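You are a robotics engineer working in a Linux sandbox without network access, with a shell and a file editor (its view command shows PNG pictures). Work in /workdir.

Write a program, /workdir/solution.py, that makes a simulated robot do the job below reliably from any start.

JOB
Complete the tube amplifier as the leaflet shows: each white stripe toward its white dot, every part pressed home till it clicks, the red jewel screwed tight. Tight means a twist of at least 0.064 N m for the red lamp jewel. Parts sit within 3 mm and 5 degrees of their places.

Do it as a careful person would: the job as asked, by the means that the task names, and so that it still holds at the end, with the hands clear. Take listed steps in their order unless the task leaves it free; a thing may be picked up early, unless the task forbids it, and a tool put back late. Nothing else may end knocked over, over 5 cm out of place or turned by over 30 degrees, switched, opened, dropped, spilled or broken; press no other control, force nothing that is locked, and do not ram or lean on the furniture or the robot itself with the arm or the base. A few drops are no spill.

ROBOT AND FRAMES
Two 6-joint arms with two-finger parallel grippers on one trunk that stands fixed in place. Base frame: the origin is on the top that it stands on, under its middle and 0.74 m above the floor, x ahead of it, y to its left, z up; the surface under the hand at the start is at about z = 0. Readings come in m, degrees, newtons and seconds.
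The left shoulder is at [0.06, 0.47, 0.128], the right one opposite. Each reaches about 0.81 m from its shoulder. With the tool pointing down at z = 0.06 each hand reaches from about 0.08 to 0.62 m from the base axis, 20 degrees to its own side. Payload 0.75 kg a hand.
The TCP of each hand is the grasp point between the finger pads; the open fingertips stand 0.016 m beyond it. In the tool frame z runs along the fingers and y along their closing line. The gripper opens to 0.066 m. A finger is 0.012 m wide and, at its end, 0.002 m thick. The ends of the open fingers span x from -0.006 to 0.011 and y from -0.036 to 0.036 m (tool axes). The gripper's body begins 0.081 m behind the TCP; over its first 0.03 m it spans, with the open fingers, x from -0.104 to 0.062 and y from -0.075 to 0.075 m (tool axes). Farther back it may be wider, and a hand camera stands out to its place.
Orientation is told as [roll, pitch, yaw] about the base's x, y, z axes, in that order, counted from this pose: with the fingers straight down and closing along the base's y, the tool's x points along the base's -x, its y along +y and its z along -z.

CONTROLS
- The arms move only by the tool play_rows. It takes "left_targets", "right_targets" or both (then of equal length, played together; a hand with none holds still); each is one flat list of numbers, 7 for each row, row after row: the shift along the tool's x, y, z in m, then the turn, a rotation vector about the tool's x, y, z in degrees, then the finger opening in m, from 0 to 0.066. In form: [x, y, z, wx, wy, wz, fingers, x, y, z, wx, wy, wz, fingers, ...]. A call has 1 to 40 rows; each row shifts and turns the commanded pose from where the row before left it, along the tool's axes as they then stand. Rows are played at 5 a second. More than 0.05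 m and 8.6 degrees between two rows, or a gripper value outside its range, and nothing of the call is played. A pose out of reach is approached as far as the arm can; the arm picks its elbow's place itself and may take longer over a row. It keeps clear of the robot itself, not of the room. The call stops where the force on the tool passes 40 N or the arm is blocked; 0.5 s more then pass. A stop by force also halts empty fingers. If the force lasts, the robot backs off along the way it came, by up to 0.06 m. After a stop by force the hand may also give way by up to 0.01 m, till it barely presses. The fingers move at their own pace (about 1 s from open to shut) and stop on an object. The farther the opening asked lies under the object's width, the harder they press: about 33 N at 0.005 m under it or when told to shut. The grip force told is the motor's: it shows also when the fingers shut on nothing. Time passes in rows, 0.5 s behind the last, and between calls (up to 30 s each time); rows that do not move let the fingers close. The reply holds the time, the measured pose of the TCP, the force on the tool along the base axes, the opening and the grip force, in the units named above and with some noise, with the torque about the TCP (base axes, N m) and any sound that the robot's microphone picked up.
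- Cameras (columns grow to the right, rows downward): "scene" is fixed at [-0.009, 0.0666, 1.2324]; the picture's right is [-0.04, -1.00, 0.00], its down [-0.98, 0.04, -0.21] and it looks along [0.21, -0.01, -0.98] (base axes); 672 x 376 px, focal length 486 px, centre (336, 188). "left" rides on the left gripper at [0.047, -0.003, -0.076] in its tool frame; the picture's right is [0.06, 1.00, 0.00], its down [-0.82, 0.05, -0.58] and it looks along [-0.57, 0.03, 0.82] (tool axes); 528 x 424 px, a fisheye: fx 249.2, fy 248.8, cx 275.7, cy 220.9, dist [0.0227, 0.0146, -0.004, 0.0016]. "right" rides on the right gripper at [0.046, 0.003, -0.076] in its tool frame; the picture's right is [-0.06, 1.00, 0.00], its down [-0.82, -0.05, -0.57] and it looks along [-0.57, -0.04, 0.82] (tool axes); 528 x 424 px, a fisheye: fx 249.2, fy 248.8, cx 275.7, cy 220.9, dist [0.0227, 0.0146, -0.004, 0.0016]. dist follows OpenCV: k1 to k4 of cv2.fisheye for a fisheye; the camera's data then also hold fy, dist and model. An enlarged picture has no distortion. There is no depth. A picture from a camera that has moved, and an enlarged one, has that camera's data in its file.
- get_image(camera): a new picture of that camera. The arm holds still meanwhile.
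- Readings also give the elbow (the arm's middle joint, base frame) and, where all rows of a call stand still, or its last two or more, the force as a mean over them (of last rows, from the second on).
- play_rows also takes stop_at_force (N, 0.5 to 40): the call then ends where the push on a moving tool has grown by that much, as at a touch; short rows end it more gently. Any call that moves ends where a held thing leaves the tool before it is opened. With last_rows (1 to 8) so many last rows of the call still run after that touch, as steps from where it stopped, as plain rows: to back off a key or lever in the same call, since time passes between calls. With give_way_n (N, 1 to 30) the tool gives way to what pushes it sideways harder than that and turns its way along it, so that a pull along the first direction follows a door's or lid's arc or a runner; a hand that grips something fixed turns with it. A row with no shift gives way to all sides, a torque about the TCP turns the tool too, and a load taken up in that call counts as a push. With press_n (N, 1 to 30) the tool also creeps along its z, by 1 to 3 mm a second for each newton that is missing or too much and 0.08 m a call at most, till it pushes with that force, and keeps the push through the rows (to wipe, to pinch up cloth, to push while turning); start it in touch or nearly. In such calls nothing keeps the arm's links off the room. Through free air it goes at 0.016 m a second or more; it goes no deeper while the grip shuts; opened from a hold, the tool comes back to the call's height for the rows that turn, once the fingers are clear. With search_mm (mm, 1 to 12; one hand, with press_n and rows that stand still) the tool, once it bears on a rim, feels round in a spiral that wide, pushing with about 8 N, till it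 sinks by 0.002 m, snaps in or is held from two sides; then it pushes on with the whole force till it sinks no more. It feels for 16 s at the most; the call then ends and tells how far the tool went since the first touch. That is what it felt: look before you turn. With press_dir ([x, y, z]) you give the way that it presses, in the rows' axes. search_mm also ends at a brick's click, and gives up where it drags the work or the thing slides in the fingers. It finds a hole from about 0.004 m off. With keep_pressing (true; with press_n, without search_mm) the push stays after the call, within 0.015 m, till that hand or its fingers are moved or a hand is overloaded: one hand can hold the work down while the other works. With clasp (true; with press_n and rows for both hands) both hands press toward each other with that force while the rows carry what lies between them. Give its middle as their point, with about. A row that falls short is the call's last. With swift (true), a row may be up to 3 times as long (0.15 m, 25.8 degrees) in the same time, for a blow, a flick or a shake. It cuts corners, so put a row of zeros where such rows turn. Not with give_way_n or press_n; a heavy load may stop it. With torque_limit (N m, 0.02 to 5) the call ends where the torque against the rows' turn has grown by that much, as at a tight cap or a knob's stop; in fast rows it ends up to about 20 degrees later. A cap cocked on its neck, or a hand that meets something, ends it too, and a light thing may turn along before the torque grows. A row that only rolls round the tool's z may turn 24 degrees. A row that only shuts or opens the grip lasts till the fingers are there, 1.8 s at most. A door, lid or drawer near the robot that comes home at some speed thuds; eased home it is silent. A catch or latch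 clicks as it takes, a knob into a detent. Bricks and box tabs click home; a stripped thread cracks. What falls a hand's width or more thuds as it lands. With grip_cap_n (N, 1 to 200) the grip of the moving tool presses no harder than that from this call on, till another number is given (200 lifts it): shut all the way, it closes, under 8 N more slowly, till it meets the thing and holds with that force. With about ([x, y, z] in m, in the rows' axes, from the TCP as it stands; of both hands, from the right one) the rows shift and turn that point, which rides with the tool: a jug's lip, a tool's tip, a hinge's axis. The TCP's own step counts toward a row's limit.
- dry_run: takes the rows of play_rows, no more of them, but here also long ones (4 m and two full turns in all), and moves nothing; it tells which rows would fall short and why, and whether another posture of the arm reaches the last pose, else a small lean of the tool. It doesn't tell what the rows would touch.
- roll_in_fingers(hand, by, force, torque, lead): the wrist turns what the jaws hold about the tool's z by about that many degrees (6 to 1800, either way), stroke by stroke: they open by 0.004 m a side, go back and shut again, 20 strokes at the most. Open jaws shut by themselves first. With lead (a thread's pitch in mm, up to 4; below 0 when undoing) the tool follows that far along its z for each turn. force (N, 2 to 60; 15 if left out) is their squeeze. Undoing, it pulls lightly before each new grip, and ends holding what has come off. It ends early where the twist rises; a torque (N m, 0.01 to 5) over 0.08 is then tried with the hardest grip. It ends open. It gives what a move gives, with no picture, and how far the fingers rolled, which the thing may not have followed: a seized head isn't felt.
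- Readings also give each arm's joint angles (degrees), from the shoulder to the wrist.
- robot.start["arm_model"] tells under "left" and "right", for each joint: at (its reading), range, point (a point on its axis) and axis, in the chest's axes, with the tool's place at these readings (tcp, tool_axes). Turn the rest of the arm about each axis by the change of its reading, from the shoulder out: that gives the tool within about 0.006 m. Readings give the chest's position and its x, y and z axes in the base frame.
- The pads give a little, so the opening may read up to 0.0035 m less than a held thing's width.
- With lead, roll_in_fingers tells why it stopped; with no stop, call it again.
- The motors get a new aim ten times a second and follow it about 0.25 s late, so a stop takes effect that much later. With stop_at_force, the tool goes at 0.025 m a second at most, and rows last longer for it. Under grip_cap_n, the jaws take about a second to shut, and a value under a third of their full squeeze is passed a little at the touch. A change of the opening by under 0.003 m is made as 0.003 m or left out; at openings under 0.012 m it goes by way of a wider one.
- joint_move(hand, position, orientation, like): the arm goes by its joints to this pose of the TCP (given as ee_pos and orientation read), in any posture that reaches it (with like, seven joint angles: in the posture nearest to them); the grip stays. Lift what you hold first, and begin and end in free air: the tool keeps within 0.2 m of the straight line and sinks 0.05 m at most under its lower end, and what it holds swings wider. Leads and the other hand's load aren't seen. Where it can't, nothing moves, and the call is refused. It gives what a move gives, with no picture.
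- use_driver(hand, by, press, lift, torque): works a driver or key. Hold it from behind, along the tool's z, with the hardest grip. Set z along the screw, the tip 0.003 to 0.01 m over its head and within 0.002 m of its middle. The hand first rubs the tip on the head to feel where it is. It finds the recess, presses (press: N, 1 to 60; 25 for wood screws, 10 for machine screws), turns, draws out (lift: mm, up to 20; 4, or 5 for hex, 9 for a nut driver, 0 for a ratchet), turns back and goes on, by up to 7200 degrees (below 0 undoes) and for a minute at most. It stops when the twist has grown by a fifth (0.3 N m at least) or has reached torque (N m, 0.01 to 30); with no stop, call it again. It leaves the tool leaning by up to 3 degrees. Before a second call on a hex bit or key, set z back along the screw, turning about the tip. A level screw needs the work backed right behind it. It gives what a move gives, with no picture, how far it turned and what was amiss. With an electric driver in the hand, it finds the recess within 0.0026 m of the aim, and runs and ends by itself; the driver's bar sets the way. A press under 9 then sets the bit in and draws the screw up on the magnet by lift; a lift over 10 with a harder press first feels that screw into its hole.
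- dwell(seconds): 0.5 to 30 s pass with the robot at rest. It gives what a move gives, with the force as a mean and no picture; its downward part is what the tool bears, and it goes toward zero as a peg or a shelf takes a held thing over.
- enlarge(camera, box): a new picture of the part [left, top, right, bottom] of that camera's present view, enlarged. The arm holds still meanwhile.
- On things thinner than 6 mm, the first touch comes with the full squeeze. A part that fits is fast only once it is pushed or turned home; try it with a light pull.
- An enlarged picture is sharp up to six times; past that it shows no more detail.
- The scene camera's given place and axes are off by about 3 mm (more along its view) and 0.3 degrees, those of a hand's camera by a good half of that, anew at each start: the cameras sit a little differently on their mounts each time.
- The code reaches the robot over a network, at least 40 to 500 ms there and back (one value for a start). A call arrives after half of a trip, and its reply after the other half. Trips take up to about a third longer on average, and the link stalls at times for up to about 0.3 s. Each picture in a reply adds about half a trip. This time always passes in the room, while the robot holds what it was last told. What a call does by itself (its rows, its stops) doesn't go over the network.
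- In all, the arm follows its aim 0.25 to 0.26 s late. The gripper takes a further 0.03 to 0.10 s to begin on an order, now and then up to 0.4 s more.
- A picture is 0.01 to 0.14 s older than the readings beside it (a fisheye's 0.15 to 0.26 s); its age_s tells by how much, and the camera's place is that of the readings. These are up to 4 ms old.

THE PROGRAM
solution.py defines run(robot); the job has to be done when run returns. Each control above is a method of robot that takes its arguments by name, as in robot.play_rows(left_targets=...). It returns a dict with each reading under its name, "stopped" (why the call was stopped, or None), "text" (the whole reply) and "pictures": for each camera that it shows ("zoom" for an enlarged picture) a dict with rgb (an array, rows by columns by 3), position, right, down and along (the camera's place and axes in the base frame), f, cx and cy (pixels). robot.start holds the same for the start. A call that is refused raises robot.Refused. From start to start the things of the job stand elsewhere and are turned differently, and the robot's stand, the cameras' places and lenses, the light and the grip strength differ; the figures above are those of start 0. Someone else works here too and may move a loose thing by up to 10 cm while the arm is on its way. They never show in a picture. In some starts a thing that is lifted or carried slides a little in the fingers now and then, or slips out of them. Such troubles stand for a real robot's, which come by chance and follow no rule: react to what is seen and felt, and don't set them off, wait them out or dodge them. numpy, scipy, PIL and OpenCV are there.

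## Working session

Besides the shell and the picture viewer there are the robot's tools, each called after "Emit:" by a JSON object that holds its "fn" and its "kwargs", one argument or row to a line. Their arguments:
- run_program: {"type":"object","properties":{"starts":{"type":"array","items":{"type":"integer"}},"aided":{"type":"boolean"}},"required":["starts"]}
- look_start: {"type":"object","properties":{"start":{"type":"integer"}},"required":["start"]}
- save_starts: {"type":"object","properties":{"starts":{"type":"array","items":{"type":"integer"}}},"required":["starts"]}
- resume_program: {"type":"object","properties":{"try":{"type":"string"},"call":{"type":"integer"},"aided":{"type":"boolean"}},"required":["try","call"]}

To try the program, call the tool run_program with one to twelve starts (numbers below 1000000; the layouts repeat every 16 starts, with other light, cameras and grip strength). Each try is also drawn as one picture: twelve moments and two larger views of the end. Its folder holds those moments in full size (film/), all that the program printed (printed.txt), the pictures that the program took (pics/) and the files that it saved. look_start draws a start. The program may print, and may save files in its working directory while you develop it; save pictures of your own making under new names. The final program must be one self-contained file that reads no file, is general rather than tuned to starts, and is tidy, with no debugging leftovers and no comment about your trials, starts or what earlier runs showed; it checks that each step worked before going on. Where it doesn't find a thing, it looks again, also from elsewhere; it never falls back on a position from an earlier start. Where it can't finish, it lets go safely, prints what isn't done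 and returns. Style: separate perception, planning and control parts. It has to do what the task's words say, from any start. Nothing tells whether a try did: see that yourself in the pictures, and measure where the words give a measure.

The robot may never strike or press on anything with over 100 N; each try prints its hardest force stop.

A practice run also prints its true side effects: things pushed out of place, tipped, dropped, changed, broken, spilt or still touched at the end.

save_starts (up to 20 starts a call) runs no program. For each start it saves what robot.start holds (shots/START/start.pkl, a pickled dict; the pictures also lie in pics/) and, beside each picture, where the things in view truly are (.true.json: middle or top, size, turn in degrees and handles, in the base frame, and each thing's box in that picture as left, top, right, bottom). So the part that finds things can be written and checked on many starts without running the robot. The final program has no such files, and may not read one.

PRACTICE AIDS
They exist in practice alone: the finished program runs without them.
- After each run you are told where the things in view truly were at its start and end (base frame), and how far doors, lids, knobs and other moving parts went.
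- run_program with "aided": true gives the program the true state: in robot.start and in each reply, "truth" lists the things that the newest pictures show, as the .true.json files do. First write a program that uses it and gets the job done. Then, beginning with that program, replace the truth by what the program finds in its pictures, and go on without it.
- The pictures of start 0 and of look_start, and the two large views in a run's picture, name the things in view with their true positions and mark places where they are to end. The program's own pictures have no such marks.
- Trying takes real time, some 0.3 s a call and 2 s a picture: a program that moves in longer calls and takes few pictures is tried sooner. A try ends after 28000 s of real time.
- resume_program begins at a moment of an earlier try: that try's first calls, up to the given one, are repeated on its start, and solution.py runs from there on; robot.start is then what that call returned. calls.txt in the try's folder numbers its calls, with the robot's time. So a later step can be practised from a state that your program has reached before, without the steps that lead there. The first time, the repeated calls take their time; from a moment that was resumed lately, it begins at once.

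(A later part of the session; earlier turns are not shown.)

```bash
cd /workdir && cat src/s7_arm.py src/s3b_body.py
```

```text
# ======================================================================================
# Control: one arm
# ======================================================================================

COMPLIANCE = np.array([0.105, 0.105, 0.1, 0.7, 0.5, 0.7])  # degrees for each N m
FRICTION_LAG = np.array([0.27, 0.65, 0.45, 0.25, 0.3, 0.35])
NEAR_ENOUGH = np.array([0.025, 0.025, 0.03, 0.07, 0.05, 0.15])
LEAN_GAIN, WIND_UP, TOUCH = 2.3, 0.005, 4.0
CHASSIS_GUESS = (0.35, 0.03)


class Lost(Failed):
    """A part is not where it was taken to be; `place` is where it was last."""

    def __init__(self, message, last_place):
        super().__init__(message)
        self.place = last_place


def sounds_in(reply):
    lines = [line for line in reply["text"].splitlines() if line.startswith("heard")]
    return re.findall(r"snap|pop|crack", " ".join(lines))


def cut_short(reply):
    return bool(reply["stopped"]) or "out of reach" in reply["text"]


class Arm:
    """Moves one arm to true poses in spite of its sag, friction and joint errors."""

    def __init__(self, robot, name, readings, heard):
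        self.robot, self.name, self.readings, self.heard = robot, name, readings, heard
        shoulder = np.add(readings["arm_model"][name]["point"][1], readings["chest position"])
        mount = inverse(self.read_pose()) @ picture_pose(readings["pictures"][name])
        self.kin = Kinematics(name, shoulder, mount, CHASSIS_GUESS)
        self.lens = View(readings["pictures"][name], np.eye(4))
        self.trim, self.opening, self.held, self.grip = np.zeros(6), WIDE_OPEN, None, None
        self.command, self.adrift, self.at_rest = self.resting_command(), True, False

    # ---- state

    def value(self, key):
        return self.readings[f"{self.name}_{key}"]

    def read_pose(self):
        turn = Rotation.from_euler("xyz", self.value("orientation"), degrees=True).as_matrix()
        return frame(turn @ TOOL_DOWN, self.value("ee_pos"))

    def joints(self):
        coarse, fine = np.delete(self.value("joint angles"), 2), self.kin.backward(self.read_pose())
        return fine if np.abs(fine - coarse).max() < 0.5 else coarse

    def pose(self):
        return self.kin.correction(self.joints()) @ self.read_pose()

    def gap(self):
        return round(float(self.value("finger_gap")), 3)

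    def grips(self, kind):
        return -4.5 * MM < self.gap() - kind.width < 3.5 * MM

    def hold(self, part):
        """Note that the part, at its present pose, rides with the tool."""
        self.held, self.grip = part, inverse(self.pose()) @ part.pose

    def carried(self):
        self.held.pose = self.pose() @ self.grip
        return self.held

    def cargo(self):
        return part_balls(self.held.kind, self.grip) if self.held else np.zeros((0, 4))

    def balls(self):
        return np.r_[hand_balls(self.gap()), self.cargo()]

    def solids(self, loaded=True):
        load = self.carried().solids() if loaded and self.held else []
        return arm_solids(self.kin, self.joints(), self.gap()) + load

    # ---- talking to the robot

    def call(self, control, **arguments):
        reply = getattr(self.robot, control)(**arguments)
        self.readings.update(reply)
        self.heard.update(sounds_in(reply))
        self.at_rest = False
        if cut_short(reply):
            self.command, self.adrift = self.resting_command(), True
        if self.held and self.opening == 0 and self.gap() < 0.6 * self.held.kind.width:
            part, self.held = self.carried(), None
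            raise Lost(f"the {part.kind.name} slipped out of the fingers", part.middle)
        return reply

    def play(self, commands, **options):
        """Play commanded poses as rows."""
        for first in range(0, len(commands), 40):
            rows = []
            for command in commands[first:first + 40]:
                step = inverse(self.command) @ command
                rows += [*place(step), *np.degrees(rot_vector(axes(step))), self.opening]
                self.command = command
            reply = self.call("play_rows", **{self.name + "_targets": [float(v) for v in rows]}, **options)
            if cut_short(reply):
                break
        return reply

    def anchor(self):
        """Make the commanded pose known exactly again."""
        command = self.resting_command()
        angles = Rotation.from_matrix(axes(command) @ TOOL_DOWN).as_euler("xyz", degrees=True)
        reply = self.call("joint_move", hand=self.name, position=place(command).tolist(),
                          orientation=angles.tolist(), like=np.insert(self.joints(), 2, 0).tolist())
        if not cut_short(reply):
            self.command, self.adrift = command, False

    def set_fingers(self, opening):
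        self.opening = opening
        for _ in range(3):
            if self.value("finger_force") > 5 if opening == 0 else abs(self.gap() - opening) < 0.0035:
                return
            self.play([self.command])

    def limit_grip(self, force):
        self.play([self.command], grip_cap_n=force)

    # ---- moving

    def aim(self, joints):
        """The commanded joint angles at which the arm hangs at these readings."""
        return joints - COMPLIANCE * self.kin.gravity_torques(joints) + self.trim

    def resting_command(self):
        return self.kin.forward(self.aim(self.joints()))

    def commands_through(self, aims):
        """Commanded poses that lead through commanded joint angles, linear in the joints."""
        here, commands = self.kin.backward(self.command), []
        for goal in aims:
            count = int(np.abs(goal - here).max() / 20) + 1
            while True:
                poses = np.r_[[commands[-1] if commands else self.command],
                              self.kin.forward(np.linspace(here, goal, count + 1)[1:])]
                shifts, turns = pose_gap(poses[:-1], poses[1:])
                excess = max(shifts.max() / 0.045, turns.max() / rad(8.3))
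                if excess <= 1:
                    break
                count = max(count + 1, int(count * excess))
            here, commands = goal, commands + list(poses[1:])
        return commands

    def follow(self, waypoints, free=True, **options):
        """Go through joint readings, leading each joint by its friction. In free air, what is
        left over at the end corrects the next moves."""
        aims, reached = [], self.joints()
        for joints in waypoints:
            way = np.sign(joints - reached) * (np.abs(joints - reached) > NEAR_ENOUGH)
            aims.append(self.aim(joints) + FRICTION_LAG * way)
            reached = np.where(way, joints, reached)
        reply = self.play(self.commands_through(aims), **options)
        if reply["stopped"] and free:
            raise Failed(f"the {self.name} arm was stopped: {reply['stopped']}")
        if free and not cut_short(reply):
            self.trim = np.clip(self.trim + 0.3 * np.abs(way) * (reached - self.joints()), -0.8, 0.8)
        return reply

    def glide(self, pose, step=0.012, free=True):
        """Go to a pose in a straight line."""
        joints = self.kin.joints_for(straight_line(self.pose(), pose, step))
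        if self.kin.room(joints).min() < -4 or np.abs(np.diff(np.r_[[self.joints()], joints], axis=0)).max() > 40:
            raise Failed(f"the {self.name} arm cannot go straight on")
        return self.follow(joints, free)

    def miss(self, pose):
        """How far the fingertips and the ends of the held part are from where this pose puts them."""
        points = np.r_[[[0, 0.015, FINGER_TIP], [0, -0.015, FINGER_TIP]], self.cargo()[:, :3]]
        return length(transform(self.pose(), points) - transform(pose, points)).max()

    def settle(self, pose, tolerance, tries=4):
        """Creep up on a nearby pose; every move ends a little differently."""
        for _ in range(tries):
            if self.miss(pose) > tolerance and not self.bears():
                self.glide(pose)

    def height_over(self, pose):
        return place(self.pose())[2] - place(pose)[2]

    # ---- feeling and pressing

    def foot_error(self, pose):
        """Where the held part's foot, or else the fingertips, are against where this pose puts them."""
        foot = place(self.grip) if self.held else PAD + UP * FINGER_TIP
        return transform(self.pose(), foot) - transform(pose, foot)

    def poise(self, pose, tries):
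        """Come down to a pose from just above it, again and again till the foot is right over its place."""
        for attempt in range(tries):
            self.glide(shifted(pose, 0.007 * UP), free=False)
            self.glide(pose, free=False)
            error = self.foot_error(pose)
            if length(error * [1, 1, 0.15]) < (0.45 + 0.05 * attempt) * MM:
                return
            self.command, self.adrift = shifted(self.command, 0.4 * error), True

    def sink(self, pose):
        """Creep on down toward a pose till the tool touches something. Creeping has none of a move's
        scatter, and it is steered so that the foot stays over its place."""
        while True:
            start = self.pose()
            goal = self.kin.joints_for(shifted(start, -self.foot_error(pose) * [1, 1, 0] - 0.015 * UP))
            aim = self.kin.backward(self.command) + self.aim(goal) - self.aim(self.joints())
            way = unit(place(inverse(self.command) @ self.kin.forward(aim)))
            self.play([self.command] * 5, press_n=TOUCH, press_dir=way.tolist())
            sunk = -self.height_over(start)
            touches = sunk < 0.4 * MM
            self.command, self.adrift = self.command @ frame(position=way * (WIND_UP if touches else sunk)), True
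            if touches or self.height_over(pose) < -0.004:
                return

    def lean(self, force, since):
        """Bear down with about this many newtons more, without pushing to the side, and make up for
        what has given way since the tool had that pose."""
        joints = self.joints()
        given = self.kin.joints_for(shifted(self.pose(), self.height_over(since) * UP)) - joints
        levers = (place(self.kin.true_pose(joints + 0.01 * np.eye(6))) - place(self.kin.true_pose(joints))) / rad(0.01)
        aim = self.kin.backward(self.command) + 0.8 * given - LEAN_GAIN * COMPLIANCE * force * levers[:, 2]
        return self.play(self.commands_through([aim]))

    def wipe(self, shift):
        """Slide along, bearing lightly on what the fingertips touch."""
        poses = straight_line(self.pose(), shifted(self.pose(), shift), 0.003)
        self.follow(self.kin.joints_for(poses), free=False, press_n=TOUCH)
        self.adrift = True

    def push(self):
        return self.value("force")[2]

    def bears(self):
        return self.push() > 2 * TOUCH

    def relax(self, opening):
        """Stop bearing on anything. The fingers go to the opening meanwhile, lest they pry what they hold."""
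        self.opening = opening
        self.play(self.commands_through([self.aim(self.joints())]))

    # ---- pictures

    def picture(self, box=None):
        if not self.at_rest:
            self.call("dwell", seconds=0.5)
            self.at_rest = True
        if box is None:
            picture = self.robot.get_image(camera=self.name)["pictures"][self.name]
        else:
            picture = self.robot.enlarge(camera=self.name, box=[int(v) for v in box])["pictures"]["zoom"]
        return View(picture, self.kin.camera_pose(self.joints(), picture_pose(picture)))

    def eye(self):
        return place(self.pose() @ self.kin.camera_in_tool())

    def close_up(self, points, margin=12):
        """An enlarged picture that takes in the given points."""
        pixels = self.lens.project(points, self.pose() @ self.kin.camera_in_tool())
        half = np.clip(np.ptp(pixels, axis=0).max() / 2 + margin, 44, 150)
        middle = np.clip((pixels.min(0) + pixels.max(0)) / 2, half, self.lens.size - half)
        return self.picture([*(middle - half), *(middle + half)])


# ======================================================================================
# Control: both arms in the scene
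# ======================================================================================

class Cell:
    """Takes the arms from place to place without touching anything."""

    def __init__(self, robot):
        readings, self.heard = dict(robot.start), Counter()
        self.robot, self.arms = robot, [Arm(robot, name, readings, self.heard) for name in SIDES]
        self.scene = Scene([TABLE] + BEYOND_TABLE + CHASSIS + FITTINGS + BOARD)
        self.planner = Planner(self.scene, self.arms)
        self.other = self.planner.other

    def travel_to_joints(self, arm, goal):
        """Go to joint angles, with the other arm making way if need be."""
        for _ in range(3):
            if arm.adrift:
                with suppress(self.robot.Refused):
                    arm.anchor()
            route = self.planner.path(arm, goal)
            if route is None and not self.parked(self.other(arm)) and goal is not PARKED:
                self.park(self.other(arm))
                route = self.planner.path(arm, goal)
            if route is None:
                raise Failed(f"there is no free way for the {arm.name} arm")
            arm.follow(np.repeat(route, 2, 0)[:-1])
            if np.abs(arm.joints() - goal).max() < 2.5:
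                return
            arm.adrift = True
        raise Failed(f"the {arm.name} arm does not get to its place")

    def travel(self, arm, pose):
        self.travel_to_joints(arm, arm.kin.joints_for(pose))

    @staticmethod
    def parked(arm):
        return np.abs(arm.joints() - PARKED).max() < 3

    def park(self, arm):
        if not self.parked(arm):
            self.travel_to_joints(arm, PARKED)

    def make_way(self, arm, *poses):
        """Park the other arm if it stands near where this one is to go."""
        other = self.other(arm)
        if self.planner.gaps(arm, np.stack(poses)[None], arm.balls(), other.solids())[0] < 0.025:
            self.park(other)


# ======================================================================================
# The arms: their shape
# ======================================================================================

PAD = np.array([0.003, 0.0, 0.0])
FINGER_TIP, UPPER_ARM_RADIUS, FOREARM_RADIUS = 0.016, 0.06, 0.04
# Cuts through a finger: z in the tool frame, least and greatest x, thickness.
FINGER_CUTS = np.array([[16, -3, 9, 2], [-20, -12, 14, 14], [-60, -27, 27, 26], [-81, -30, 30, 28]]) * MM
# Boxes of the hand in the tool frame: rail, camera, motor and wrist.
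HAND_BOXES = np.array([[(-36, 36), (-75, 75), (-125, -81)], [(30, 63), (-16, 16), (-105, -70)],
                       [(-125, -35), (-28, 28), (-160, -82)], [(-40, 40), (-40, 40), (-240, -125)]]) * MM


@cache
def hand_solids(opening):
    """The two fingers and the boxes of the hand, in the tool frame."""
    fingers = [Solid([(x, side * (opening / 2 + out), z) for z, low, high, thickness in FINGER_CUTS
                      for x in (low, high) for out in (0, thickness)]) for side in (1, -1)]
    return fingers + [Solid.box(*box) for box in HAND_BOXES]


def box_balls(box, radius):
    """Balls along the edges and over the faces of a box, as rows of centre and radius."""
    lines = [np.linspace(low + radius, high - radius, int((high - low) / (2.2 * radius)) + 1) for low, high in box]
    centres = grid(*lines)
    outer = np.any((centres == centres.min(0)) | (centres == centres.max(0)), 1)
    return np.c_[centres[outer], np.full(outer.sum(), 1.2 * radius)]


@cache
def hand_balls(opening):
    """Balls that fill the hand, in the tool frame."""
    balls = [box_balls(box, radius) for box, radius in zip(HAND_BOXES, (0.011, 0.011, 0.014, 0.02))]
    for z in np.array([15, 10, 4, -3, -11, -20, -30, -42, -56, -70]) * MM:
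        low, high, thickness = (np.interp(-z, -FINGER_CUTS[:, 0], FINGER_CUTS[:, k]) for k in (1, 2, 3))
        radius = thickness / 2
        balls += [[(x, side * (opening / 2 + radius), z, radius) for side in (1, -1)
                   for x in np.linspace(low + radius, high - radius, 3)]]
    return np.concatenate(balls)


def part_balls(kind, pose):
    """Balls that fill a part at the given pose."""
    heights = np.linspace(0.4 * kind.radius, kind.height - 0.4 * kind.radius, int(kind.height / 0.012) + 1)
    return np.c_[transform(pose, heights[:, None] * UP), np.full(len(heights), kind.radius)]


def rod(start, end, radius):
    body = Solid.turned_on_lathe([(-radius / 2, radius), (length(end - start) + radius / 2, radius)], sides=8)
    return body.moved(frame(axes_from(end - start, X_AXIS), start))


def arm_solids(kin, joints, opening):
    elbow, wrist, tool = kin.true_chain(joints)
    return ([solid.moved(tool) for solid in hand_solids(opening)]
            + [rod(kin.true_shoulder, elbow, UPPER_ARM_RADIUS), rod(elbow, wrist, FOREARM_RADIUS)])


def stand_solids(kins):
    """The arms' feet, with the room that the robot keeps round them, and the post between them."""
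    profile = [(0, 0.113), (0.055, 0.125), (0.095, 0.124), (0.17, 0.078)]
    feet = [Solid.turned_on_lathe(profile, kin.true_shoulder[:2], sides=20) for kin in kins]
    middle = np.mean([kin.true_shoulder[:2] for kin in kins], 0) - [kins[0].shoulder[0], 0]
    return feet + [Solid.turned_on_lathe(profile, middle, sides=12)
                   for profile in ([(0, 0.06), (0.13, 0.05)], [(0, 0.04), (1.0, 0.04)])]


def gap_to_solids(centres, radii, solids, enough=0.03):
    """For each stack of balls: its least distance from the solids, counted up to `enough`."""
    points, radii = centres.reshape(-1, 3), np.broadcast_to(radii, centres.shape[:-1]).ravel()
    order = np.argsort(points[:, 2] - radii)
    points, radii, gaps = points[order], radii[order], np.full(len(points), enough)
    low, high = points.T - (radii + enough), points.T + (radii + enough)
    lowest, highest = low.min(1), high.max(1)
    for solid in solids:
        if np.all(solid.low < highest) and np.all(solid.high > lowest):
            count = np.searchsorted(low[2], solid.high[2])
            near = np.flatnonzero((high[1, :count] > solid.low[1]) & (low[1, :count] < solid.high[1])
                                  & (high[0, :count] > solid.low[0]) & (low[0, :count] < solid.high[0])
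                                  & (high[2, :count] > solid.low[2]))
            gaps[near] = np.minimum(gaps[near], solid.distance(points[near]) - radii[near])
    gaps[order] = gaps.copy()
    return gaps.reshape(centres.shape[:-1]).min(-1)


def gap_to_link(centres, radii, start, end, radius):
    along, offsets = (end - start)[:, None], centres - start[:, None]
    nearest = np.clip(dot(offsets, along) / dot(along, along), 0, 1)[..., None] * along
    return (length(offsets - nearest) - radii - radius).min(-1)


def arm_gaps(kin, joints, balls, solids):
    """For each row of joint angles: how near the arm, with these balls as its hand, comes to the
    solids or to itself."""
    elbow, wrist, tool = kin.true_chain(joints)
    shoulder = np.broadcast_to(kin.true_shoulder, elbow.shape)
    hand, outer = transform(tool, balls[:, :3]), (balls[:, 3] > 0.008) & (balls[:, 3] < 0.02)
    links = [shoulder + (elbow - shoulder) * share for share in (0.7, 1.0)]
    links += [elbow + (wrist - elbow) * share for share in (0.2, 0.4, 0.6, 0.8)]
    radii = np.r_[balls[:, 3], [UPPER_ARM_RADIUS] * 2, [FOREARM_RADIUS] * 4]
    return np.min([gap_to_solids(np.concatenate([hand, np.stack(links, 1)], 1), radii, solids),
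                   gap_to_link(hand[:, outer], balls[outer, 3], elbow, links[-1], FOREARM_RADIUS - 0.022),
                   gap_to_link(hand[:, outer], balls[outer, 3], shoulder, elbow, UPPER_ARM_RADIUS - 0.022)], 0)
```

```bash
cd /workdir && cat src/s2_job.py src/s8_observe.py
```

```text
# ======================================================================================
# The job: the kit and its parts, measured on the things themselves
# ======================================================================================

BOARD_TOP, DECK = 0.009, 0.057
BOARD_AREA, DECK_AREA = np.array([[-0.152, -0.42], [0.128, 0.42]]), np.array([[-0.105, -0.18], [0.105, 0.18]])
DECK_MIDDLE = np.array([0.0, 0.0, DECK])
CAPACITOR_SOCKETS = [(0.07, y) for y in (-0.011, -0.065)]
OCTAL_SOCKETS = [(-0.004, y) for y in (0.143, 0.077, 0.011, -0.055, -0.136)]
NOVAL_SOCKETS = [(-0.069, y) for y in (0.149, 0.095, 0.041)]
KNOB_SHAFTS = [(-0.066, y) for y in (-0.013, -0.059, -0.105)]
LAMP_POST = (-0.072, -0.157)
OCTAL_TOP, NOVAL_TOP = DECK + 0.0127, DECK + 0.007
SHAFT_TOP, POST_TOP = DECK + 0.015, DECK + 0.0125
WHITE_DOTS = ([(-0.025, y) for _, y in OCTAL_SOCKETS] + [(-0.088, y) for _, y in NOVAL_SOCKETS]
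              + [(-0.084, y) for _, y in KNOB_SHAFTS])


def transformer(right, left, top):
    return Solid(np.r_[grid((0.055, 0.085), (right, left), (DECK, top)),
                       grid((0.042, 0.098), (right + 0.003, left - 0.003), (DECK, top - 0.008))])


def stubs(places, radius, top):
    return [Solid.turned_on_lathe([(0, radius), (top, radius)], at, sides=12) for at in places]


CHASSIS = [Solid.box(*DECK_AREA.T, (0, DECK)), transformer(0.11, 0.172, 0.119),
           transformer(0.034, 0.096, 0.119), transformer(-0.172, -0.1, 0.129)]
FITTINGS = (stubs(CAPACITOR_SOCKETS + OCTAL_SOCKETS, 0.016, OCTAL_TOP) + stubs(NOVAL_SOCKETS, 0.0115, NOVAL_TOP)
            + stubs(KNOB_SHAFTS, 0.003, SHAFT_TOP) + stubs([LAMP_POST], 0.005, POST_TOP))
BOARD = ([Solid.box(*BOARD_AREA.T, (-0.01, BOARD_TOP))]
         + stubs([(0.078, 0.246), (-0.012, 0.246), (-0.012, 0.316), (-0.012, 0.386), (-0.102, 0.386)], 0.02, 0.024)
         + stubs([(-0.102, 0.246), (-0.102, 0.316)], 0.016, 0.022)
         + stubs([(-0.117, y) for y in (-0.244, -0.314, -0.384)], 0.016, 0.018))


def within(area, points):
    return np.all((points[..., :2] > area[0]) & (points[..., :2] < area[1]), -1)


def ground_height(points):
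    """The height of the table, the board or the deck under the points."""
    return np.where(within(DECK_AREA, points), DECK, within(BOARD_AREA, points) * BOARD_TOP)


class Kind:
    """A kind of part: a body round its z axis, with z = 0 at the end that goes in first.

    Sizes are given in millimetres as (height, radius) pairs. `opaque` and `glass` are lists of
    convex outlines; `rims` are the circles that show as edges; `tints` name the colours of some
    stretches of the surface; `stripe` runs along the side that faces the part's x axis. The
    fingers may hold it between the two heights `holds`, where it is `width` wide.
    """

    def __init__(self, name, opaque, glass=(), *, rims, tints, holds, width, stripe=None, stands=False):
        self.name, self.holds, self.width, self.stands = name, np.array(holds) * MM, width * MM, stands
        self.outlines = [np.array(o) * MM for o in (*opaque, *glass)]
        self.solids = [Solid.turned_on_lathe(o, sides=24) for o in self.outlines]
        self.opaque, self.domed = self.solids[:len(opaque)], bool(glass)
        self.rims = np.array(rims) * MM
        self.tints = {tint: np.array(stretch) * MM for tint, stretch in tints.items()}
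        self.stripe = None if stripe is None else np.array(stripe) * MM
        self.height, self.radius = np.concatenate(self.outlines).max(0)
        self.middle, self.short = UP * self.height / 2, self.height < 0.03


OCTAL_BASE, OCTAL_STRIPE = [[(0, 2.8), (1.2, 4), (13, 4)], [(13, 16), (35, 16)]], [(14, 16.2), (33, 16.2)]
CAPACITOR = Kind("blue capacitor", [[(0, 5.1), (1, 6), (11, 6)], [(11, 16), (67, 16)]],
                 rims=[(0, 5.1), (11, 16), (18, 16.2), (20, 16.2), (58, 16.2), (60, 16.2), (67, 16), (67.2, 13.3)],
                 tints={"blue": [(23, 16), (55, 16)]}, holds=(19, 54), width=32)
POWER_TUBE = Kind("black power tube", OCTAL_BASE, [[(35, 14.5), (85, 14.5), (89, 13), (91.3, 10), (93, 4)]],
                  rims=[(13, 16), (35, 16), (45, 13.2), (77.5, 13.2)],
                  tints={"black": [(15, 16), (33, 16)]}, holds=(42, 76), width=29, stripe=OCTAL_STRIPE)
RECTIFIER = Kind("brown rectifier", OCTAL_BASE, [[(35, 17.5), (98, 17.5), (102.5, 15.6), (105.3, 12), (107, 5)]],
                 rims=[(13, 16), (35, 16), (47, 16), (88.5, 16)],
                 tints={"brown": [(15, 16), (33, 16)]}, holds=(43, 88), width=35, stripe=OCTAL_STRIPE)
SMALL_TUBE = Kind("small tube", [[(6.2, 10.3), (10.2, 10.3)]],
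                  [[(10.2, 10.3), (50.5, 10.3), (53.5, 9), (55.3, 6.5), (56.5, 3)]],
                  rims=[(6.2, 10.2), (10.2, 10.2), (17.5, 8.8), (44, 8.8)],
                  tints={"dusky": [(20, 3), (42, 3)], "cream": [(7.2, 10.3), (9.2, 10.3)]},
                  holds=(12, 42), width=20.6, stripe=[(11.3, 10.6), (24, 10.6)])
SHIELD = Kind("tube shield", [[(0, 13.5), (59.8, 13.5)], [(59.8, 13), (62, 13)]],
              rims=[(0, 13.5), (0, 11.5), (59.9, 13.2), (62, 13), (62, 5.9)],
              tints={"grey": [(4, 13.5), (58, 13.5), (62, 13), (62, 7)]}, holds=(8, 50), width=27, stands=True)
KNOB = Kind("pointer knob", [[(0, 12.9), (15.6, 12.9)], [(15.6, 12.05), (18.9, 12.05)]],
            rims=[(0, 12.9), (0, 3.5), (15.6, 12.9), (18.9, 12.05)],
            tints={"black": [(0, 6), (0, 12.9), (15.6, 12.9), (18.9, 12.05), (18.9, 4)]},
            holds=(9.5, 9.5), width=25.8, stripe=[(19.3, 12), (19.3, 2)], stands=True)
JEWEL = Kind("red jewel", [[(0, 10.2), (13, 10.2)], [(13, 8.5), (15.8, 8), (18.2, 6.6), (20.1, 4.6), (21.3, 2)]],
             rims=[(0, 10.2), (0, 6), (13, 10.2), (13, 8.5)], tints={"red": [(14, 8.5), (18.2, 6.6), (21.3, 2)]},
             holds=(9.5, 9.5), width=20.2, stands=True)


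@dataclass(eq=False)
class Seat:
    """Where a part is at home. On its way down it may be caught from `entry` over home on, and it is
    surely in at `deep`. It is tried up to `play` to the side, and pushed in the grip with up to `push`
    newtons."""
    name: str
    kind: Kind
    pose: np.ndarray
    entry: float
    deep: float
    play: float
    push: float


def seats(kind, places, above_deck, entry, deep=3.5, play=1.8, push=34):
    """Seats from sizes in millimetres. Every white dot lies on the -x side of its seat."""
    return [Seat(f"{kind.name} {number}" if len(places) > 1 else kind.name, kind,
                 frame(rot_z(np.pi), (x, y, DECK + above_deck * MM)), entry * MM, deep * MM, play * MM, push)
            for number, (x, y) in enumerate(places, 1)]


# In the leaflet's order.
SEATS = (seats(CAPACITOR, CAPACITOR_SOCKETS, 0.8, entry=11.2, deep=9.3)
         + seats(POWER_TUBE, OCTAL_SOCKETS[:4], -0.7, entry=13.4)
         + seats(RECTIFIER, OCTAL_SOCKETS[4:], -0.7, entry=13.4)
         + seats(SMALL_TUBE, NOVAL_SOCKETS, 1.7, entry=6.8)
         + seats(SHIELD, NOVAL_SOCKETS, 0.0, entry=58, deep=40, play=1.2, push=0)
         + seats(KNOB, KNOB_SHAFTS, -0.6, entry=15.5, push=24)
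         + seats(JEWEL, [LAMP_POST], 0.0, entry=12.5, deep=6, push=0))
KIT = Counter(seat.kind for seat in SEATS)
JEWEL_TWIST = 0.064


# ======================================================================================
# Control: moving the cameras to see
# ======================================================================================

# Views of the chassis: the hand's yaw, tilt and lean in degrees, its distance, and the y it looks at.
CALIBRATION_VIEWS = [(0, -15, 0, 0.24, 0.08), (50, -10, 0, 0.22, 0.1), (100, -25, 10, 0.24, 0.03),
                     (-40, -10, 25, 0.24, 0.1), (40, -35, -25, 0.26, 0.08), (0, 15, 0, 0.22, 0.12),
                     (90, -55, 0, 0.27, 0.0), (20, -50, 20, 0.24, -0.02)]
# Arcs round the shoulder from which the table is surveyed: radius, the hand's tilt and yaw, headings.
SURVEY_ARCS = [(0.18, 0, 0, (-50, 0, 48, 95)), (0.31, 0, 0, (88, 55, 15, -25)),
               (0.41, 3, 0, (-5, 22, 50, 76)), (0.54, 20, 168, (68, 47, 26))]
SURVEY_WINDOW, SURVEY_BOXES = np.array([[106, 0], [446, 170]]), [(106, 0, 276, 170), (276, 0, 446, 170)]
STEREO_STEP = 0.035 * Y_AXIS
ENOUGH_MARKS, BETWEEN_ARMS = 110, 1.5 * MM


def calibration_poses(kin):
    for yaw, tilt, lean, distance, y in CALIBRATION_VIEWS:
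        rotation = rot_z(kin.side * rad(yaw)) @ rot_y(rad(tilt)) @ rot_x(kin.side * rad(lean)) @ TOOL_DOWN
        eye = [-0.03, -kin.side * y, DECK] - rotation @ [-0.3, 0, 0.95] * distance
        yield frame(rotation, eye - rotation @ place(kin.mount))


def survey_poses(kin, swing):
    for radius, tilt, yaw, headings in SURVEY_ARCS:
        for heading in headings:
            turn = rot_z(kin.side * rad(heading + swing))
            rotation = turn @ rot_y(-rad(tilt)) @ rot_z(kin.side * rad(yaw)) @ TOOL_DOWN
            eye = kin.true_shoulder * [1, 1, 0] + turn @ [radius, 0, 0.35]
            yield frame(rotation, eye - rotation @ place(kin.mount))


def area_round(point, reach):
    return np.clip([point[:2] - reach, point[:2] + reach], *TABLE_AREA)


def centred_in_fingers(kind, grip):
    """The pose in the tool frame that a part takes when the flat pads shut on it."""
    axis, middle = pointing(grip) * [1, 0, 1], transform(grip, kind.middle) * [1, 0, 1]
    rotation = axes_from(axis, axes(grip)[:, 0])
    return frame(rotation, middle - rotation @ kind.middle)


class Observer:
    """Takes pictures and keeps the scene up to date."""

    def __init__(self, cell):
        self.cell, self.scene, self.planner = cell, cell.scene, cell.planner

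    def calibrate(self, arm):
        """Find the chassis, and fit the arm's errors to views of it from several sides."""
        kin = arm.kin
        self.cell.park(self.cell.other(arm))
        for y in (0.16, 0.06, 0.22):
            self.cell.travel(arm, frame(TOOL_DOWN, (-0.08, -kin.side * y, 0.27)))
            if self.sight_chassis(arm, (0.1, 0.22), rad(np.arange(-16, 17, 4)), 6):
                break
        else:
            raise Failed("the chassis was not found")
        for pose in calibration_poses(kin):
            if self.planner.can_stand(arm, pose):
                with suppress(Failed):
                    self.cell.travel(arm, pose)
                    self.sight_chassis(arm, (0.016, 0.016), rad([-3, 0, 3]), 2)
        self.cell.park(arm)
        if len(kin.sightings) < 5:
            raise Failed("the chassis showed in too few pictures")

    @staticmethod
    def sight_chassis(arm, reach, turns, count):
        view = arm.picture()
        pose, weights, met = find_chassis(view, reach, turns, count, ANY_WAY)
        if met >= ENOUGH_MARKS:
            arm.kin.learn(arm.joints(), view.read_pose, pose, weights)
        return met >= ENOUGH_MARKS

    def follow_chassis(self, arm):
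        """Allow for the board having slid on the table."""
        self.cell.park(self.cell.other(arm))
        slides = []
        for pose in calibration_poses(arm.kin):
            if len(slides) < 3 and self.planner.can_stand(arm, pose):
                self.cell.travel(arm, pose)
                view = arm.picture()
                view.blinds = self.scene.on_deck() + arm.solids()[:2]
                seen, _, met = find_chassis(view, (0.024, 0.024), rad([-4, -2, 0, 2, 4]), 4, LEVEL_ONLY)
                if met >= ENOUGH_MARKS / 3:
                    slide = seen @ inverse(view.pose)
                    slides.append([*transform(slide, DECK_MIDDLE)[:2], rot_vector(axes(slide))[2]])
        if len(slides) == 3:
            x, y, turn = np.median(slides, 0)
            for each in self.cell.arms:
                each.kin.allow_for(frame(rot_z(turn), (x, y, 0)))

    # ---- the table

    def tour(self, area, swing):
        """Take each arm in turn to the places from which the area shows."""
        spots = np.c_[grid(*np.linspace(*area, 4).T * 0.6 + area.mean(0)[:, None] * 0.4), np.zeros(16)]
        for arm in self.cell.arms:
            self.cell.park(arm)
        for arm in self.cell.arms:
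            for pose in survey_poses(arm.kin, swing):
                pixels = arm.lens.project(spots, pose @ arm.kin.mount)
                useful = area is TABLE_AREA or within(SURVEY_WINDOW, pixels).any()
                if useful and self.planner.can_stand(arm, pose):
                    with suppress(Failed):
                        self.cell.travel(arm, pose)
                        yield arm
            self.cell.park(arm)

    def first_survey(self):
        """Find the parts, and whatever else stands on the table."""
        self.scene.obstacles = stand_solids([arm.kin for arm in self.cell.arms])
        views, votes = [], 0
        for arm in self.tour(TABLE_AREA, 0):
            views += [arm.picture(box) for box in SURVEY_BOXES]
            first = arm.picture()
            way = 1 if self.planner.can_stand(arm, arm.pose() @ frame(position=STEREO_STEP)) else -1
            arm.play([arm.command @ frame(position=way * STEREO_STEP)])
            votes = votes + filled_voxels(*[first, arm.picture()][::way])
        self.scene.obstacles += find_obstacles(votes, self.scene.solids())
        self.list_parts(views, TABLE_AREA)

    def survey(self, area=TABLE_AREA, swing=0):
        self.list_parts([arm.picture(box) for arm in self.tour(area, swing) for box in SURVEY_BOXES], area)

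    def list_parts(self, views, area):
        scene = self.scene
        scene.loose = [part for part in scene.loose if not within(area, part.middle)]
        elsewhere = scene.parts() + [arm.held for arm in self.cell.arms if arm.held]
        wanted = KIT - Counter(part.kind for part in elsewhere)
        for view in views:
            view.blinds = scene.on_deck()
        doubted = [part for part in scene.letdowns if part.score < SURE_SCORE]
        for part in find_parts(views, wanted, scene.solids(tight=True), area, doubted):
            part.pose = come_to_rest(part, views_of(part.middle, views))
            part.note_stripe(views_of(part.middle, views))
            scene.loose.append(part)

    # ---- single parts

    def close_up(self, arm, part, slack=0.0):
        """A picture of the part that knows what stands in front of it."""
        corners = np.concatenate([solid.corners for solid in part.solids()])
        view = arm.close_up(corners)
        blinds = self.scene.solids(part) + [s for each in self.cell.arms for s in each.solids(loaded=False)]
        view.blinds = [solid for solid in solids_between(blinds, corners, view.eye)
                       if solid.distance(np.stack([view.eye, part.middle])).min() > 0.002
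                       and solid.high[2] > corners[:, 2].min() + 0.003]
        view.slack = slack
        return view

    def confirm(self, arm, part):
        """Check from close by that a loose part lies where it was seen, or has only rolled a little, and
        refine its pose."""
        views, sideways = [self.close_up(arm, part)], np.cross(pointing(part.pose), UP)
        guesses = [shifted(end, roll * MM * sideways) for roll in (0, -6, 6, -12, 12)
                   for end in (part.pose, end_for_end(part.kind, part.pose))]
        spread = doubt(np.eye(3), (1.5, 1.5, 10), (5, 5, 0.7))
        score, pose = best_fit(part.kind, guesses, views, 4 * MM, spread, shape_score)
        moved = max(length(transform(pose, part.kind.middle) - part.middle) - 2 * MM, 0)
        part.score = score - 16 * moved
        if part.score < 0.36 - 0.03 * min(part.count_in(self.scene.letdowns), 3):
            return False
        if moved > 2 * MM:
            part.stripe_seen, part.unseen = False, np.ones(len(ROLLS))
        part.pose = pose
        part.pose = come_to_rest(part, views)
        part.note_stripe(views)
        return True

    def measure_held(self, arm):
        """Find how the held part sits in the fingers. Returns its pose as the other hand sees it."""
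        arm.grip = centred_in_fingers(arm.held.kind, arm.grip)
        part = arm.carried()
        views = [self.close_up(arm, part), self.close_up(self.cell.other(arm), part, BETWEEN_ARMS)]
        tool = arm.pose()
        spread = doubt(axes(tool), (1.0, 3 if part.kind.short else 8, 1.0), (4, 0.6, 4))
        guesses = [part.pose, end_for_end(part.kind, part.pose)]
        score, pose = best_fit(part.kind, guesses, views, 4 * MM, spread, shape_score)
        if score < SURE_SCORE or surprise(part.kind, pose, part.pose, spread) > 1:
            guesses += [tool @ frame(rot_y(turn), (x, 0, z)) @ arm.grip
                        for turn, x, z in grid(rad([-20, -8, 0, 8, 20]), (-0.005, 0.005), (-0.003, 0.008))]
            score, pose = best_fit(part.kind, guesses, views, 5 * MM, spread, shape_score)
        if score < 0.25:
            raise Failed(f"the {part.kind.name} does not show clearly in the fingers")
        part.pose = pose
        part.note_stripe(views)
        arm.hold(part)
        return as_seen_in(views[1], part.kind, part.pose)

    def measure_at_rest(self, part, arm):
        """Refine the pose of a part that was just let go. Returns how well it showed."""
        views = [self.close_up(arm, part), self.close_up(self.cell.other(arm), part, BETWEEN_ARMS)]
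        score, part.pose = best_fit(part.kind, [part.pose], views, 3 * MM, score=shape_score)
        part.note_stripe(views)
        return score
```

```bash
cd /workdir && cat dev/t71.py; echo ------; cat dev/t72.py; echo -----; cat dev/rb.py; ls runs/036_start189 | head; cat runs/036_start189/printed.txt; sed -n 895,925p runs/036_start189/calls.txt | cut -c1-220
```

```text
from rb import *
run='036_start183'; cell=rebuild(run); Lf,Rt=cell.arms; k=SMALL_TUBE; out=[]
for a,b in ((1115,1117),(1130,1133),(1145,1143)):
    pa,pb=pic(run,a,'zoom'),pic(run,b,'zoom')
    # zoom pictures keep the camera's axes
    Tl,Tr=tool_of(Lf,pa),tool_of(Rt,pb); va,vb=view_of(Lf,pa),view_of(Rt,pb); vb.slack=BETWEEN_ARMS; va.blinds=[];vb.blinds=[]
    rel=inverse(Tl)@Tr
    print(a,'left at',mm(place(Tl)),'right at',mm(place(Tr)),'right in left frame',mm(place(rel)),'z',pointing(rel).round(2),'x',axes(rel)[:,0].round(2),'y',axes(rel)[:,1].round(2))
    if a==1145: continue
    best=[]
    for tilt in range(45,140,15):
        for h in (0.012,0.02,0.028):
            g=grasps([h],rad([tilt]),[0.01])[0][0]
            for gg in (g,grasps([h],rad([-tilt]),[0.01])[0][0]):
                best.append(best_fit(k,[Tl@inverse(gg)],[va,vb],5*MM,score=shape_score))
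    s,pose=max(best,key=lambda x:x[0])
    for nm,T in (('giver',Tl),('taker at goal',backed_off(Tr,-APPROACH))):
        G=inverse(pose)@T; print('  ',nm,'score %.2f'%s,'tilt %.0f'%np.degrees(grasp_tilt(G)),'tcp in part',mm(place(G)),'tip',mm(transform(G,PAD+UP*FINGER_TIP)),'x',axes(G)[:,0].round(2))
    T=backed_off(Tr,-APPROACH); balls=hand_balls(open_for(k))
    for back in (0,0.003,0.01,0.025):
        r=backed_off(inverse(Tl)@T,back); print('   gap',back,gap_to_solids(transform(r,balls[:,:3]),balls[:,3],hand_solids(open_for(k,0))).round(4))
    out+=[doverlay(v,k,pose,400) for v in (va,vb)]
cv2.imwrite('/workdir/pics/a.png',np.hstack(out)[...,::-1])
------
from rb import *
run='036_start189'; cell=rebuild(run); Lf,Rt=cell.arms; k=SMALL_TUBE; out=[]; sc=cell.scene
sc.loose=[p for p in sc.loose if p.kind not in (CAPACITOR,POWER_TUBE,RECTIFIER)]
for s in SEATS[:8]: sc.seated[s]=Part(s.kind,s.pose.copy(),stripe_seen=True)
for n,at in ((895,[88.2,-395,19]),(955,[-146.3,-459,10]),(997,[-90.8,-257.7,19])):
    p=pic(run,n,'zoom'); T=tool_of(Rt,p); v=view_of(Rt,p); v.blinds=[]
    part=min(sc.loose,key=lambda q:length(q.middle-np.array(at)*MM)); b=part.middle
    Rt.pose=lambda T=T:T; Rt.joints=lambda T=T:Rt.kin.joints_for(T)
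    O=Observer(cell); O.close_up=lambda *a:v
    print(n,O.confirm(Rt,part),'%.2f'%part.score,mm(part.middle-b),mm(part.middle),pointing(part.pose).round(2))
    m=cell.planner.pick(Rt,part,SEATS[8])
    for nm,P in (('as stood',backed_off(T,-APPROACH)),('replanned',m.pose)):
        G=inverse(part.pose)@P; C=inverse(G); ax=pointing(C); o=place(C); t=-(o[0]-PAD[0])/ax[0]
        print('  ',nm,'tilt %.0f'%np.degrees(grasp_tilt(G)),'axis crosses pads at',mm(o+t*ax),'height %.1f'%(t*1e3),'tool z',pointing(P).round(2),'y',axes(P)[:,1].round(2),'tips z',mm(transform(P,[[x,y,.016] for x in (-.003,.009) for y in (-m.opening/2,m.opening/2)])[:,2]),m.opening,'%.2f'%m.cost,Rt.kin.joints_for(P).round())
    out+=[doverlay(v,k,part.pose,400)]
cv2.imwrite('/workdir/pics/a.png',np.hstack(out)[...,::-1])
-----
from rv import *
import lib
def names_of(run): return {int(m[1]):m[2] for f in os.listdir(f'/workdir/runs/{run}/pics') if (m:=re.match(r'(\d+)_(\w+)\.png',f)) and int(m[1])}
def rebuild(run):
    f=f'/workdir/runs/{run}/re/0'
    if os.path.exists(f+'.pkl'): return load_state(R(),f+'.pkl')
    class RR(R): start=pickle.load(open(f'/workdir/shots/{run.split("start")[1]}/start.pkl','rb'))
    cell=Cell(RR()); names=names_of(run); order=sorted(names); z0=next(n for n in order if names[n]=='zoom')
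    for arm in cell.arms:
        for i,n in enumerate(n for n in order if n<z0 and names[n]==arm.name):
            p=pic(run,n,arm.name); v=view_of(arm,p); rp=picture_pose(p); q=arm.kin.backward(rp@inverse(arm.kin.mount))
            pose,w,met=find_chassis(v,*(((0.1,0.22),rad(np.arange(-16,17,4)),6) if not arm.kin.sightings else ((0.016,0.016),rad([-3,0,3]),2)),ANY_WAY)
            if met>=110: arm.kin.learn(q,v.read_pose,pose,w)
    Z=[];F=[]; rest=[n for n in order if n>=z0]
    while [names[n]=='zoom' for n in rest[:4]]==[True,True,False,False] and names[rest[2]]==names[rest[3]] and names[rest[4]]=='zoom':
        arm=cell.arms[names[rest[2]]=='right']; Z+=[view_of(arm,pic(run,n,'zoom')) for n in rest[:2]]; F.append([view_of(arm,pic(run,n,arm.name)) for n in rest[2:4]]); rest=rest[4:]
    sc=cell.scene; sc.obstacles=stand_solids([a.kin for a in cell.arms])
    sc.obstacles+=find_obstacles(sum(filled_voxels(*(p if (p[1].eye-p[0].eye)@p[0].pose[:3,0]>0 else p[::-1])) for p in F),sc.solids())
    Observer(cell).list_parts(Z,TABLE_AREA)
    os.makedirs(f'/workdir/runs/{run}/re',exist_ok=True); save_state(cell,f); return load_state(R(),f+'.pkl')
def tool_of(arm,p):
    rp=picture_pose(p)@inverse(arm.kin.mount); return arm.kin.correction(arm.kin.backward(rp))@rp
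if __name__=='__main__':
    c=rebuild(sys.argv[1]); print([(p.kind.name,round(float(p.score),2),mm(p.middle)) for p in c.scene.loose])
calls.txt
film
film.png
pics
printed.txt
re
solution.py
black power tube 3: the black power tube does not sit right
small tube 2: the fingers did not get round the small tube
small tube 3: no small tube was seen where a hand can take it
small tube 3: no small tube was seen where a hand can take it
small tube 3: no small tube was seen where a hand can take it
small tube 3: no small tube was seen where a hand can take it
small tube 3: no small tube was seen where a hand can take it
small tube 3: no small tube was seen where a hand can take it
small tube 3: the fingers did not get round the small tube
small tube 3: no small tube was seen where a hand can take it
small tube 3: no small tube was seen where a hand can take it
small tube 3: no small tube was seen where a hand can take it
small tube 3: no small tube was seen where a hand can take it
small tube 3: no small tube was seen where a hand can take it
small tube 3: no small tube was seen where a hand can take it
small tube 3: no small tube was seen where a hand can take it
small tube 3: given up after 14 attempts
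Not done: small tube 3, tube shield 1, tube shield 2, tube shield 3, pointer knob 1, pointer knob 2, pointer knob 3, red jewel
895 1358.3 s dwell
896 1358.6 s enlarge
897 1360.5 s play_rows
898 1361.4 s play_rows
899 1362.4 s play_rows
900 1364.2 s play_rows
901 1365.2 s play_rows
902 1366.6 s play_rows
903 1368.2 s play_rows
904 1370.1 s play_rows
905 1371.1 s joint_move
906 1376.8 s play_rows
907 1379.0 s play_rows
908 1385.6 s play_rows
909 1386.9 s dwell
910 1387.2 s enlarge
911 1387.5 s enlarge
912 1394.3 s play_rows
913 1395.5 s play_rows
914 1396.8 s dwell
915 1397.0 s enlarge
916 1397.4 s enlarge
917 1399.5 s play_rows
918 1400.8 s dwell
919 1401.0 s enlarge
920 1401.4 s enlarge
921 1403.5 s play_rows
922 1404.8 s dwell
923 1405.1 s enlarge
924 1405.5 s enlarge
925 1407.8 s play_rows
```

```bash
cd /workdir && sed -n 945,1010p runs/036_start189/calls.txt | cut -c1-220 | paste - - -; ls runs/036_start189/pics | grep -E "^(94|95|96|97|98|99)" | grep png | paste -s; cat dev/h5.py; cat dev/cfg.txt
```

```text
945 1465.2 s play_rows	946 1466.3 s play_rows	947 1474.4 s play_rows
948 1475.7 s dwell	949 1476.0 s enlarge	950 1477.3 s dwell
951 1477.6 s enlarge	952 1479.2 s play_rows	953 1480.1 s play_rows
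954 1481.9 s play_rows	955 1483.0 s play_rows	956 1484.4 s play_rows
957 1486.4 s play_rows	958 1488.8 s play_rows	959 1490.0 s dwell
960 1490.3 s enlarge	961 1491.7 s dwell	962 1492.0 s enlarge
963 1498.1 s play_rows	964 1501.2 s play_rows	965 1502.1 s play_rows
966 1503.1 s play_rows	967 1505.0 s play_rows	968 1513.8 s play_rows
969 1515.0 s dwell	970 1515.3 s enlarge	971 1516.7 s dwell
972 1516.9 s enlarge	973 1527.6 s play_rows	974 1528.5 s play_rows
975 1529.5 s play_rows	976 1530.8 s dwell	977 1531.0 s enlarge
978 1531.4 s enlarge	979 1532.7 s play_rows	980 1533.7 s play_rows
981 1534.6 s play_rows	982 1535.6 s play_rows	983 1536.5 s play_rows
984 1537.5 s play_rows	985 1539.3 s play_rows	986 1541.0 s play_rows
987 1542.8 s play_rows	988 1543.8 s play_rows	989 1544.8 s play_rows
990 1545.7 s play_rows	991 1546.7 s play_rows	992 1548.2 s play_rows
993 1550.1 s play_rows	994 1551.4 s dwell	995 1551.7 s enlarge
996 1552.1 s enlarge	997 1553.4 s joint_move	998 1556.7 s play_rows
999 1565.5 s play_rows	1000 1566.7 s play_rows	1001 1568.0 s dwell
1002 1568.2 s enlarge	1003 1568.6 s enlarge	1004 1570.7 s play_rows
1005 1572.0 s dwell	1006 1572.3 s enlarge	1007 1572.7 s enlarge
1008 1574.8 s play_rows	1009 1576.0 s dwell	1010 1576.3 s enlarge
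949_zoom.png	950_zoom.png	955_zoom.png	970_zoom.png	971_zoom.png	975_zoom.png	976_zoom.png	979_zoom.png	980_zoom.png	983_zoom.png	984_zoom.png	987_zoom.png	988_zoom.png	991_zoom.png	992_zoom.png	997_zoom.png
_run=run
CFG=eval(open('/workdir/dev/cfg.txt').read())
class Enough(BaseException): pass
def drag_test(A,c):
    sc=A.scene
    for kind in c['drag']:
        for part in [p for p in sc.loose if p.kind is KK[kind]][:2]:
            if part not in sc.loose: continue
            before=part.middle; plan=A.planner.drag(part); log('DRAGTEST',kind,mm(before),deg(pointing(part.pose)),plan and (plan[0].arm.name,plan[0].cost,mm(plan[1])))
            try: A.drag_clear(part)
            except Failed as e: log('DRAGFAIL',e)
            now_=min((p for p in sc.loose if p.kind is part.kind),key=lambda p:length(p.middle-before),default=None)
            log('DRAGGED',now_ and mm(now_.middle-before),now_ and deg(pointing(now_.pose)))
def run(robot):
    robot=instrument(robot); c=CFG.get(start_no(),{})
    pr=Assembler.prepare; fails=[0]
    def prepare(self,seat,attempt):
        fails[0]+=attempt>1
        if fails[0]>c.get('fails',CFG.get('fails',8)) or attempt>c.get('att',CFG.get('att',5)): log('ENOUGH'); raise Enough()
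        return pr(self,seat,attempt)
    Assembler.prepare=prepare
    try:
        if 'state' in c or 'seats' in c:
            live=dict(robot.start)
            cell=load_state(robot,'/workdir/runs/'+c['state']) if 'state' in c else cached_cell(robot)
            if c.get('live'):
                cell.arms[0].readings.update(live)
                for a in cell.arms: a.command,a.adrift=a.resting_command(),True
            A=Assembler(cell,Observer(cell)); A.done={SEATS[i] for i in DONE}
            if 'seats' in c: A.done|={s for i,s in enumerate(SEATS) if i not in c['seats']}
            try:
                if 'drag' in c: drag_test(A,c)
                else: A.assemble()
            except Failed as e: print(e)
            A.clear_hands()
        else: _run(robot)
    except Enough: pass
    log('END t',now(),'calls',NCALL[0],'cpu',time.process_time(),'rss',__import__('resource').getrusage(0).ru_maxrss//1024)
{'fails':14,'att':8,0:dict(seats=[],drag=['red jewel','pointer knob']),3:dict(seats=[],drag=['pointer knob','tube shield']),6:dict(seats=[],drag=['red jewel','pointer knob'])}
```

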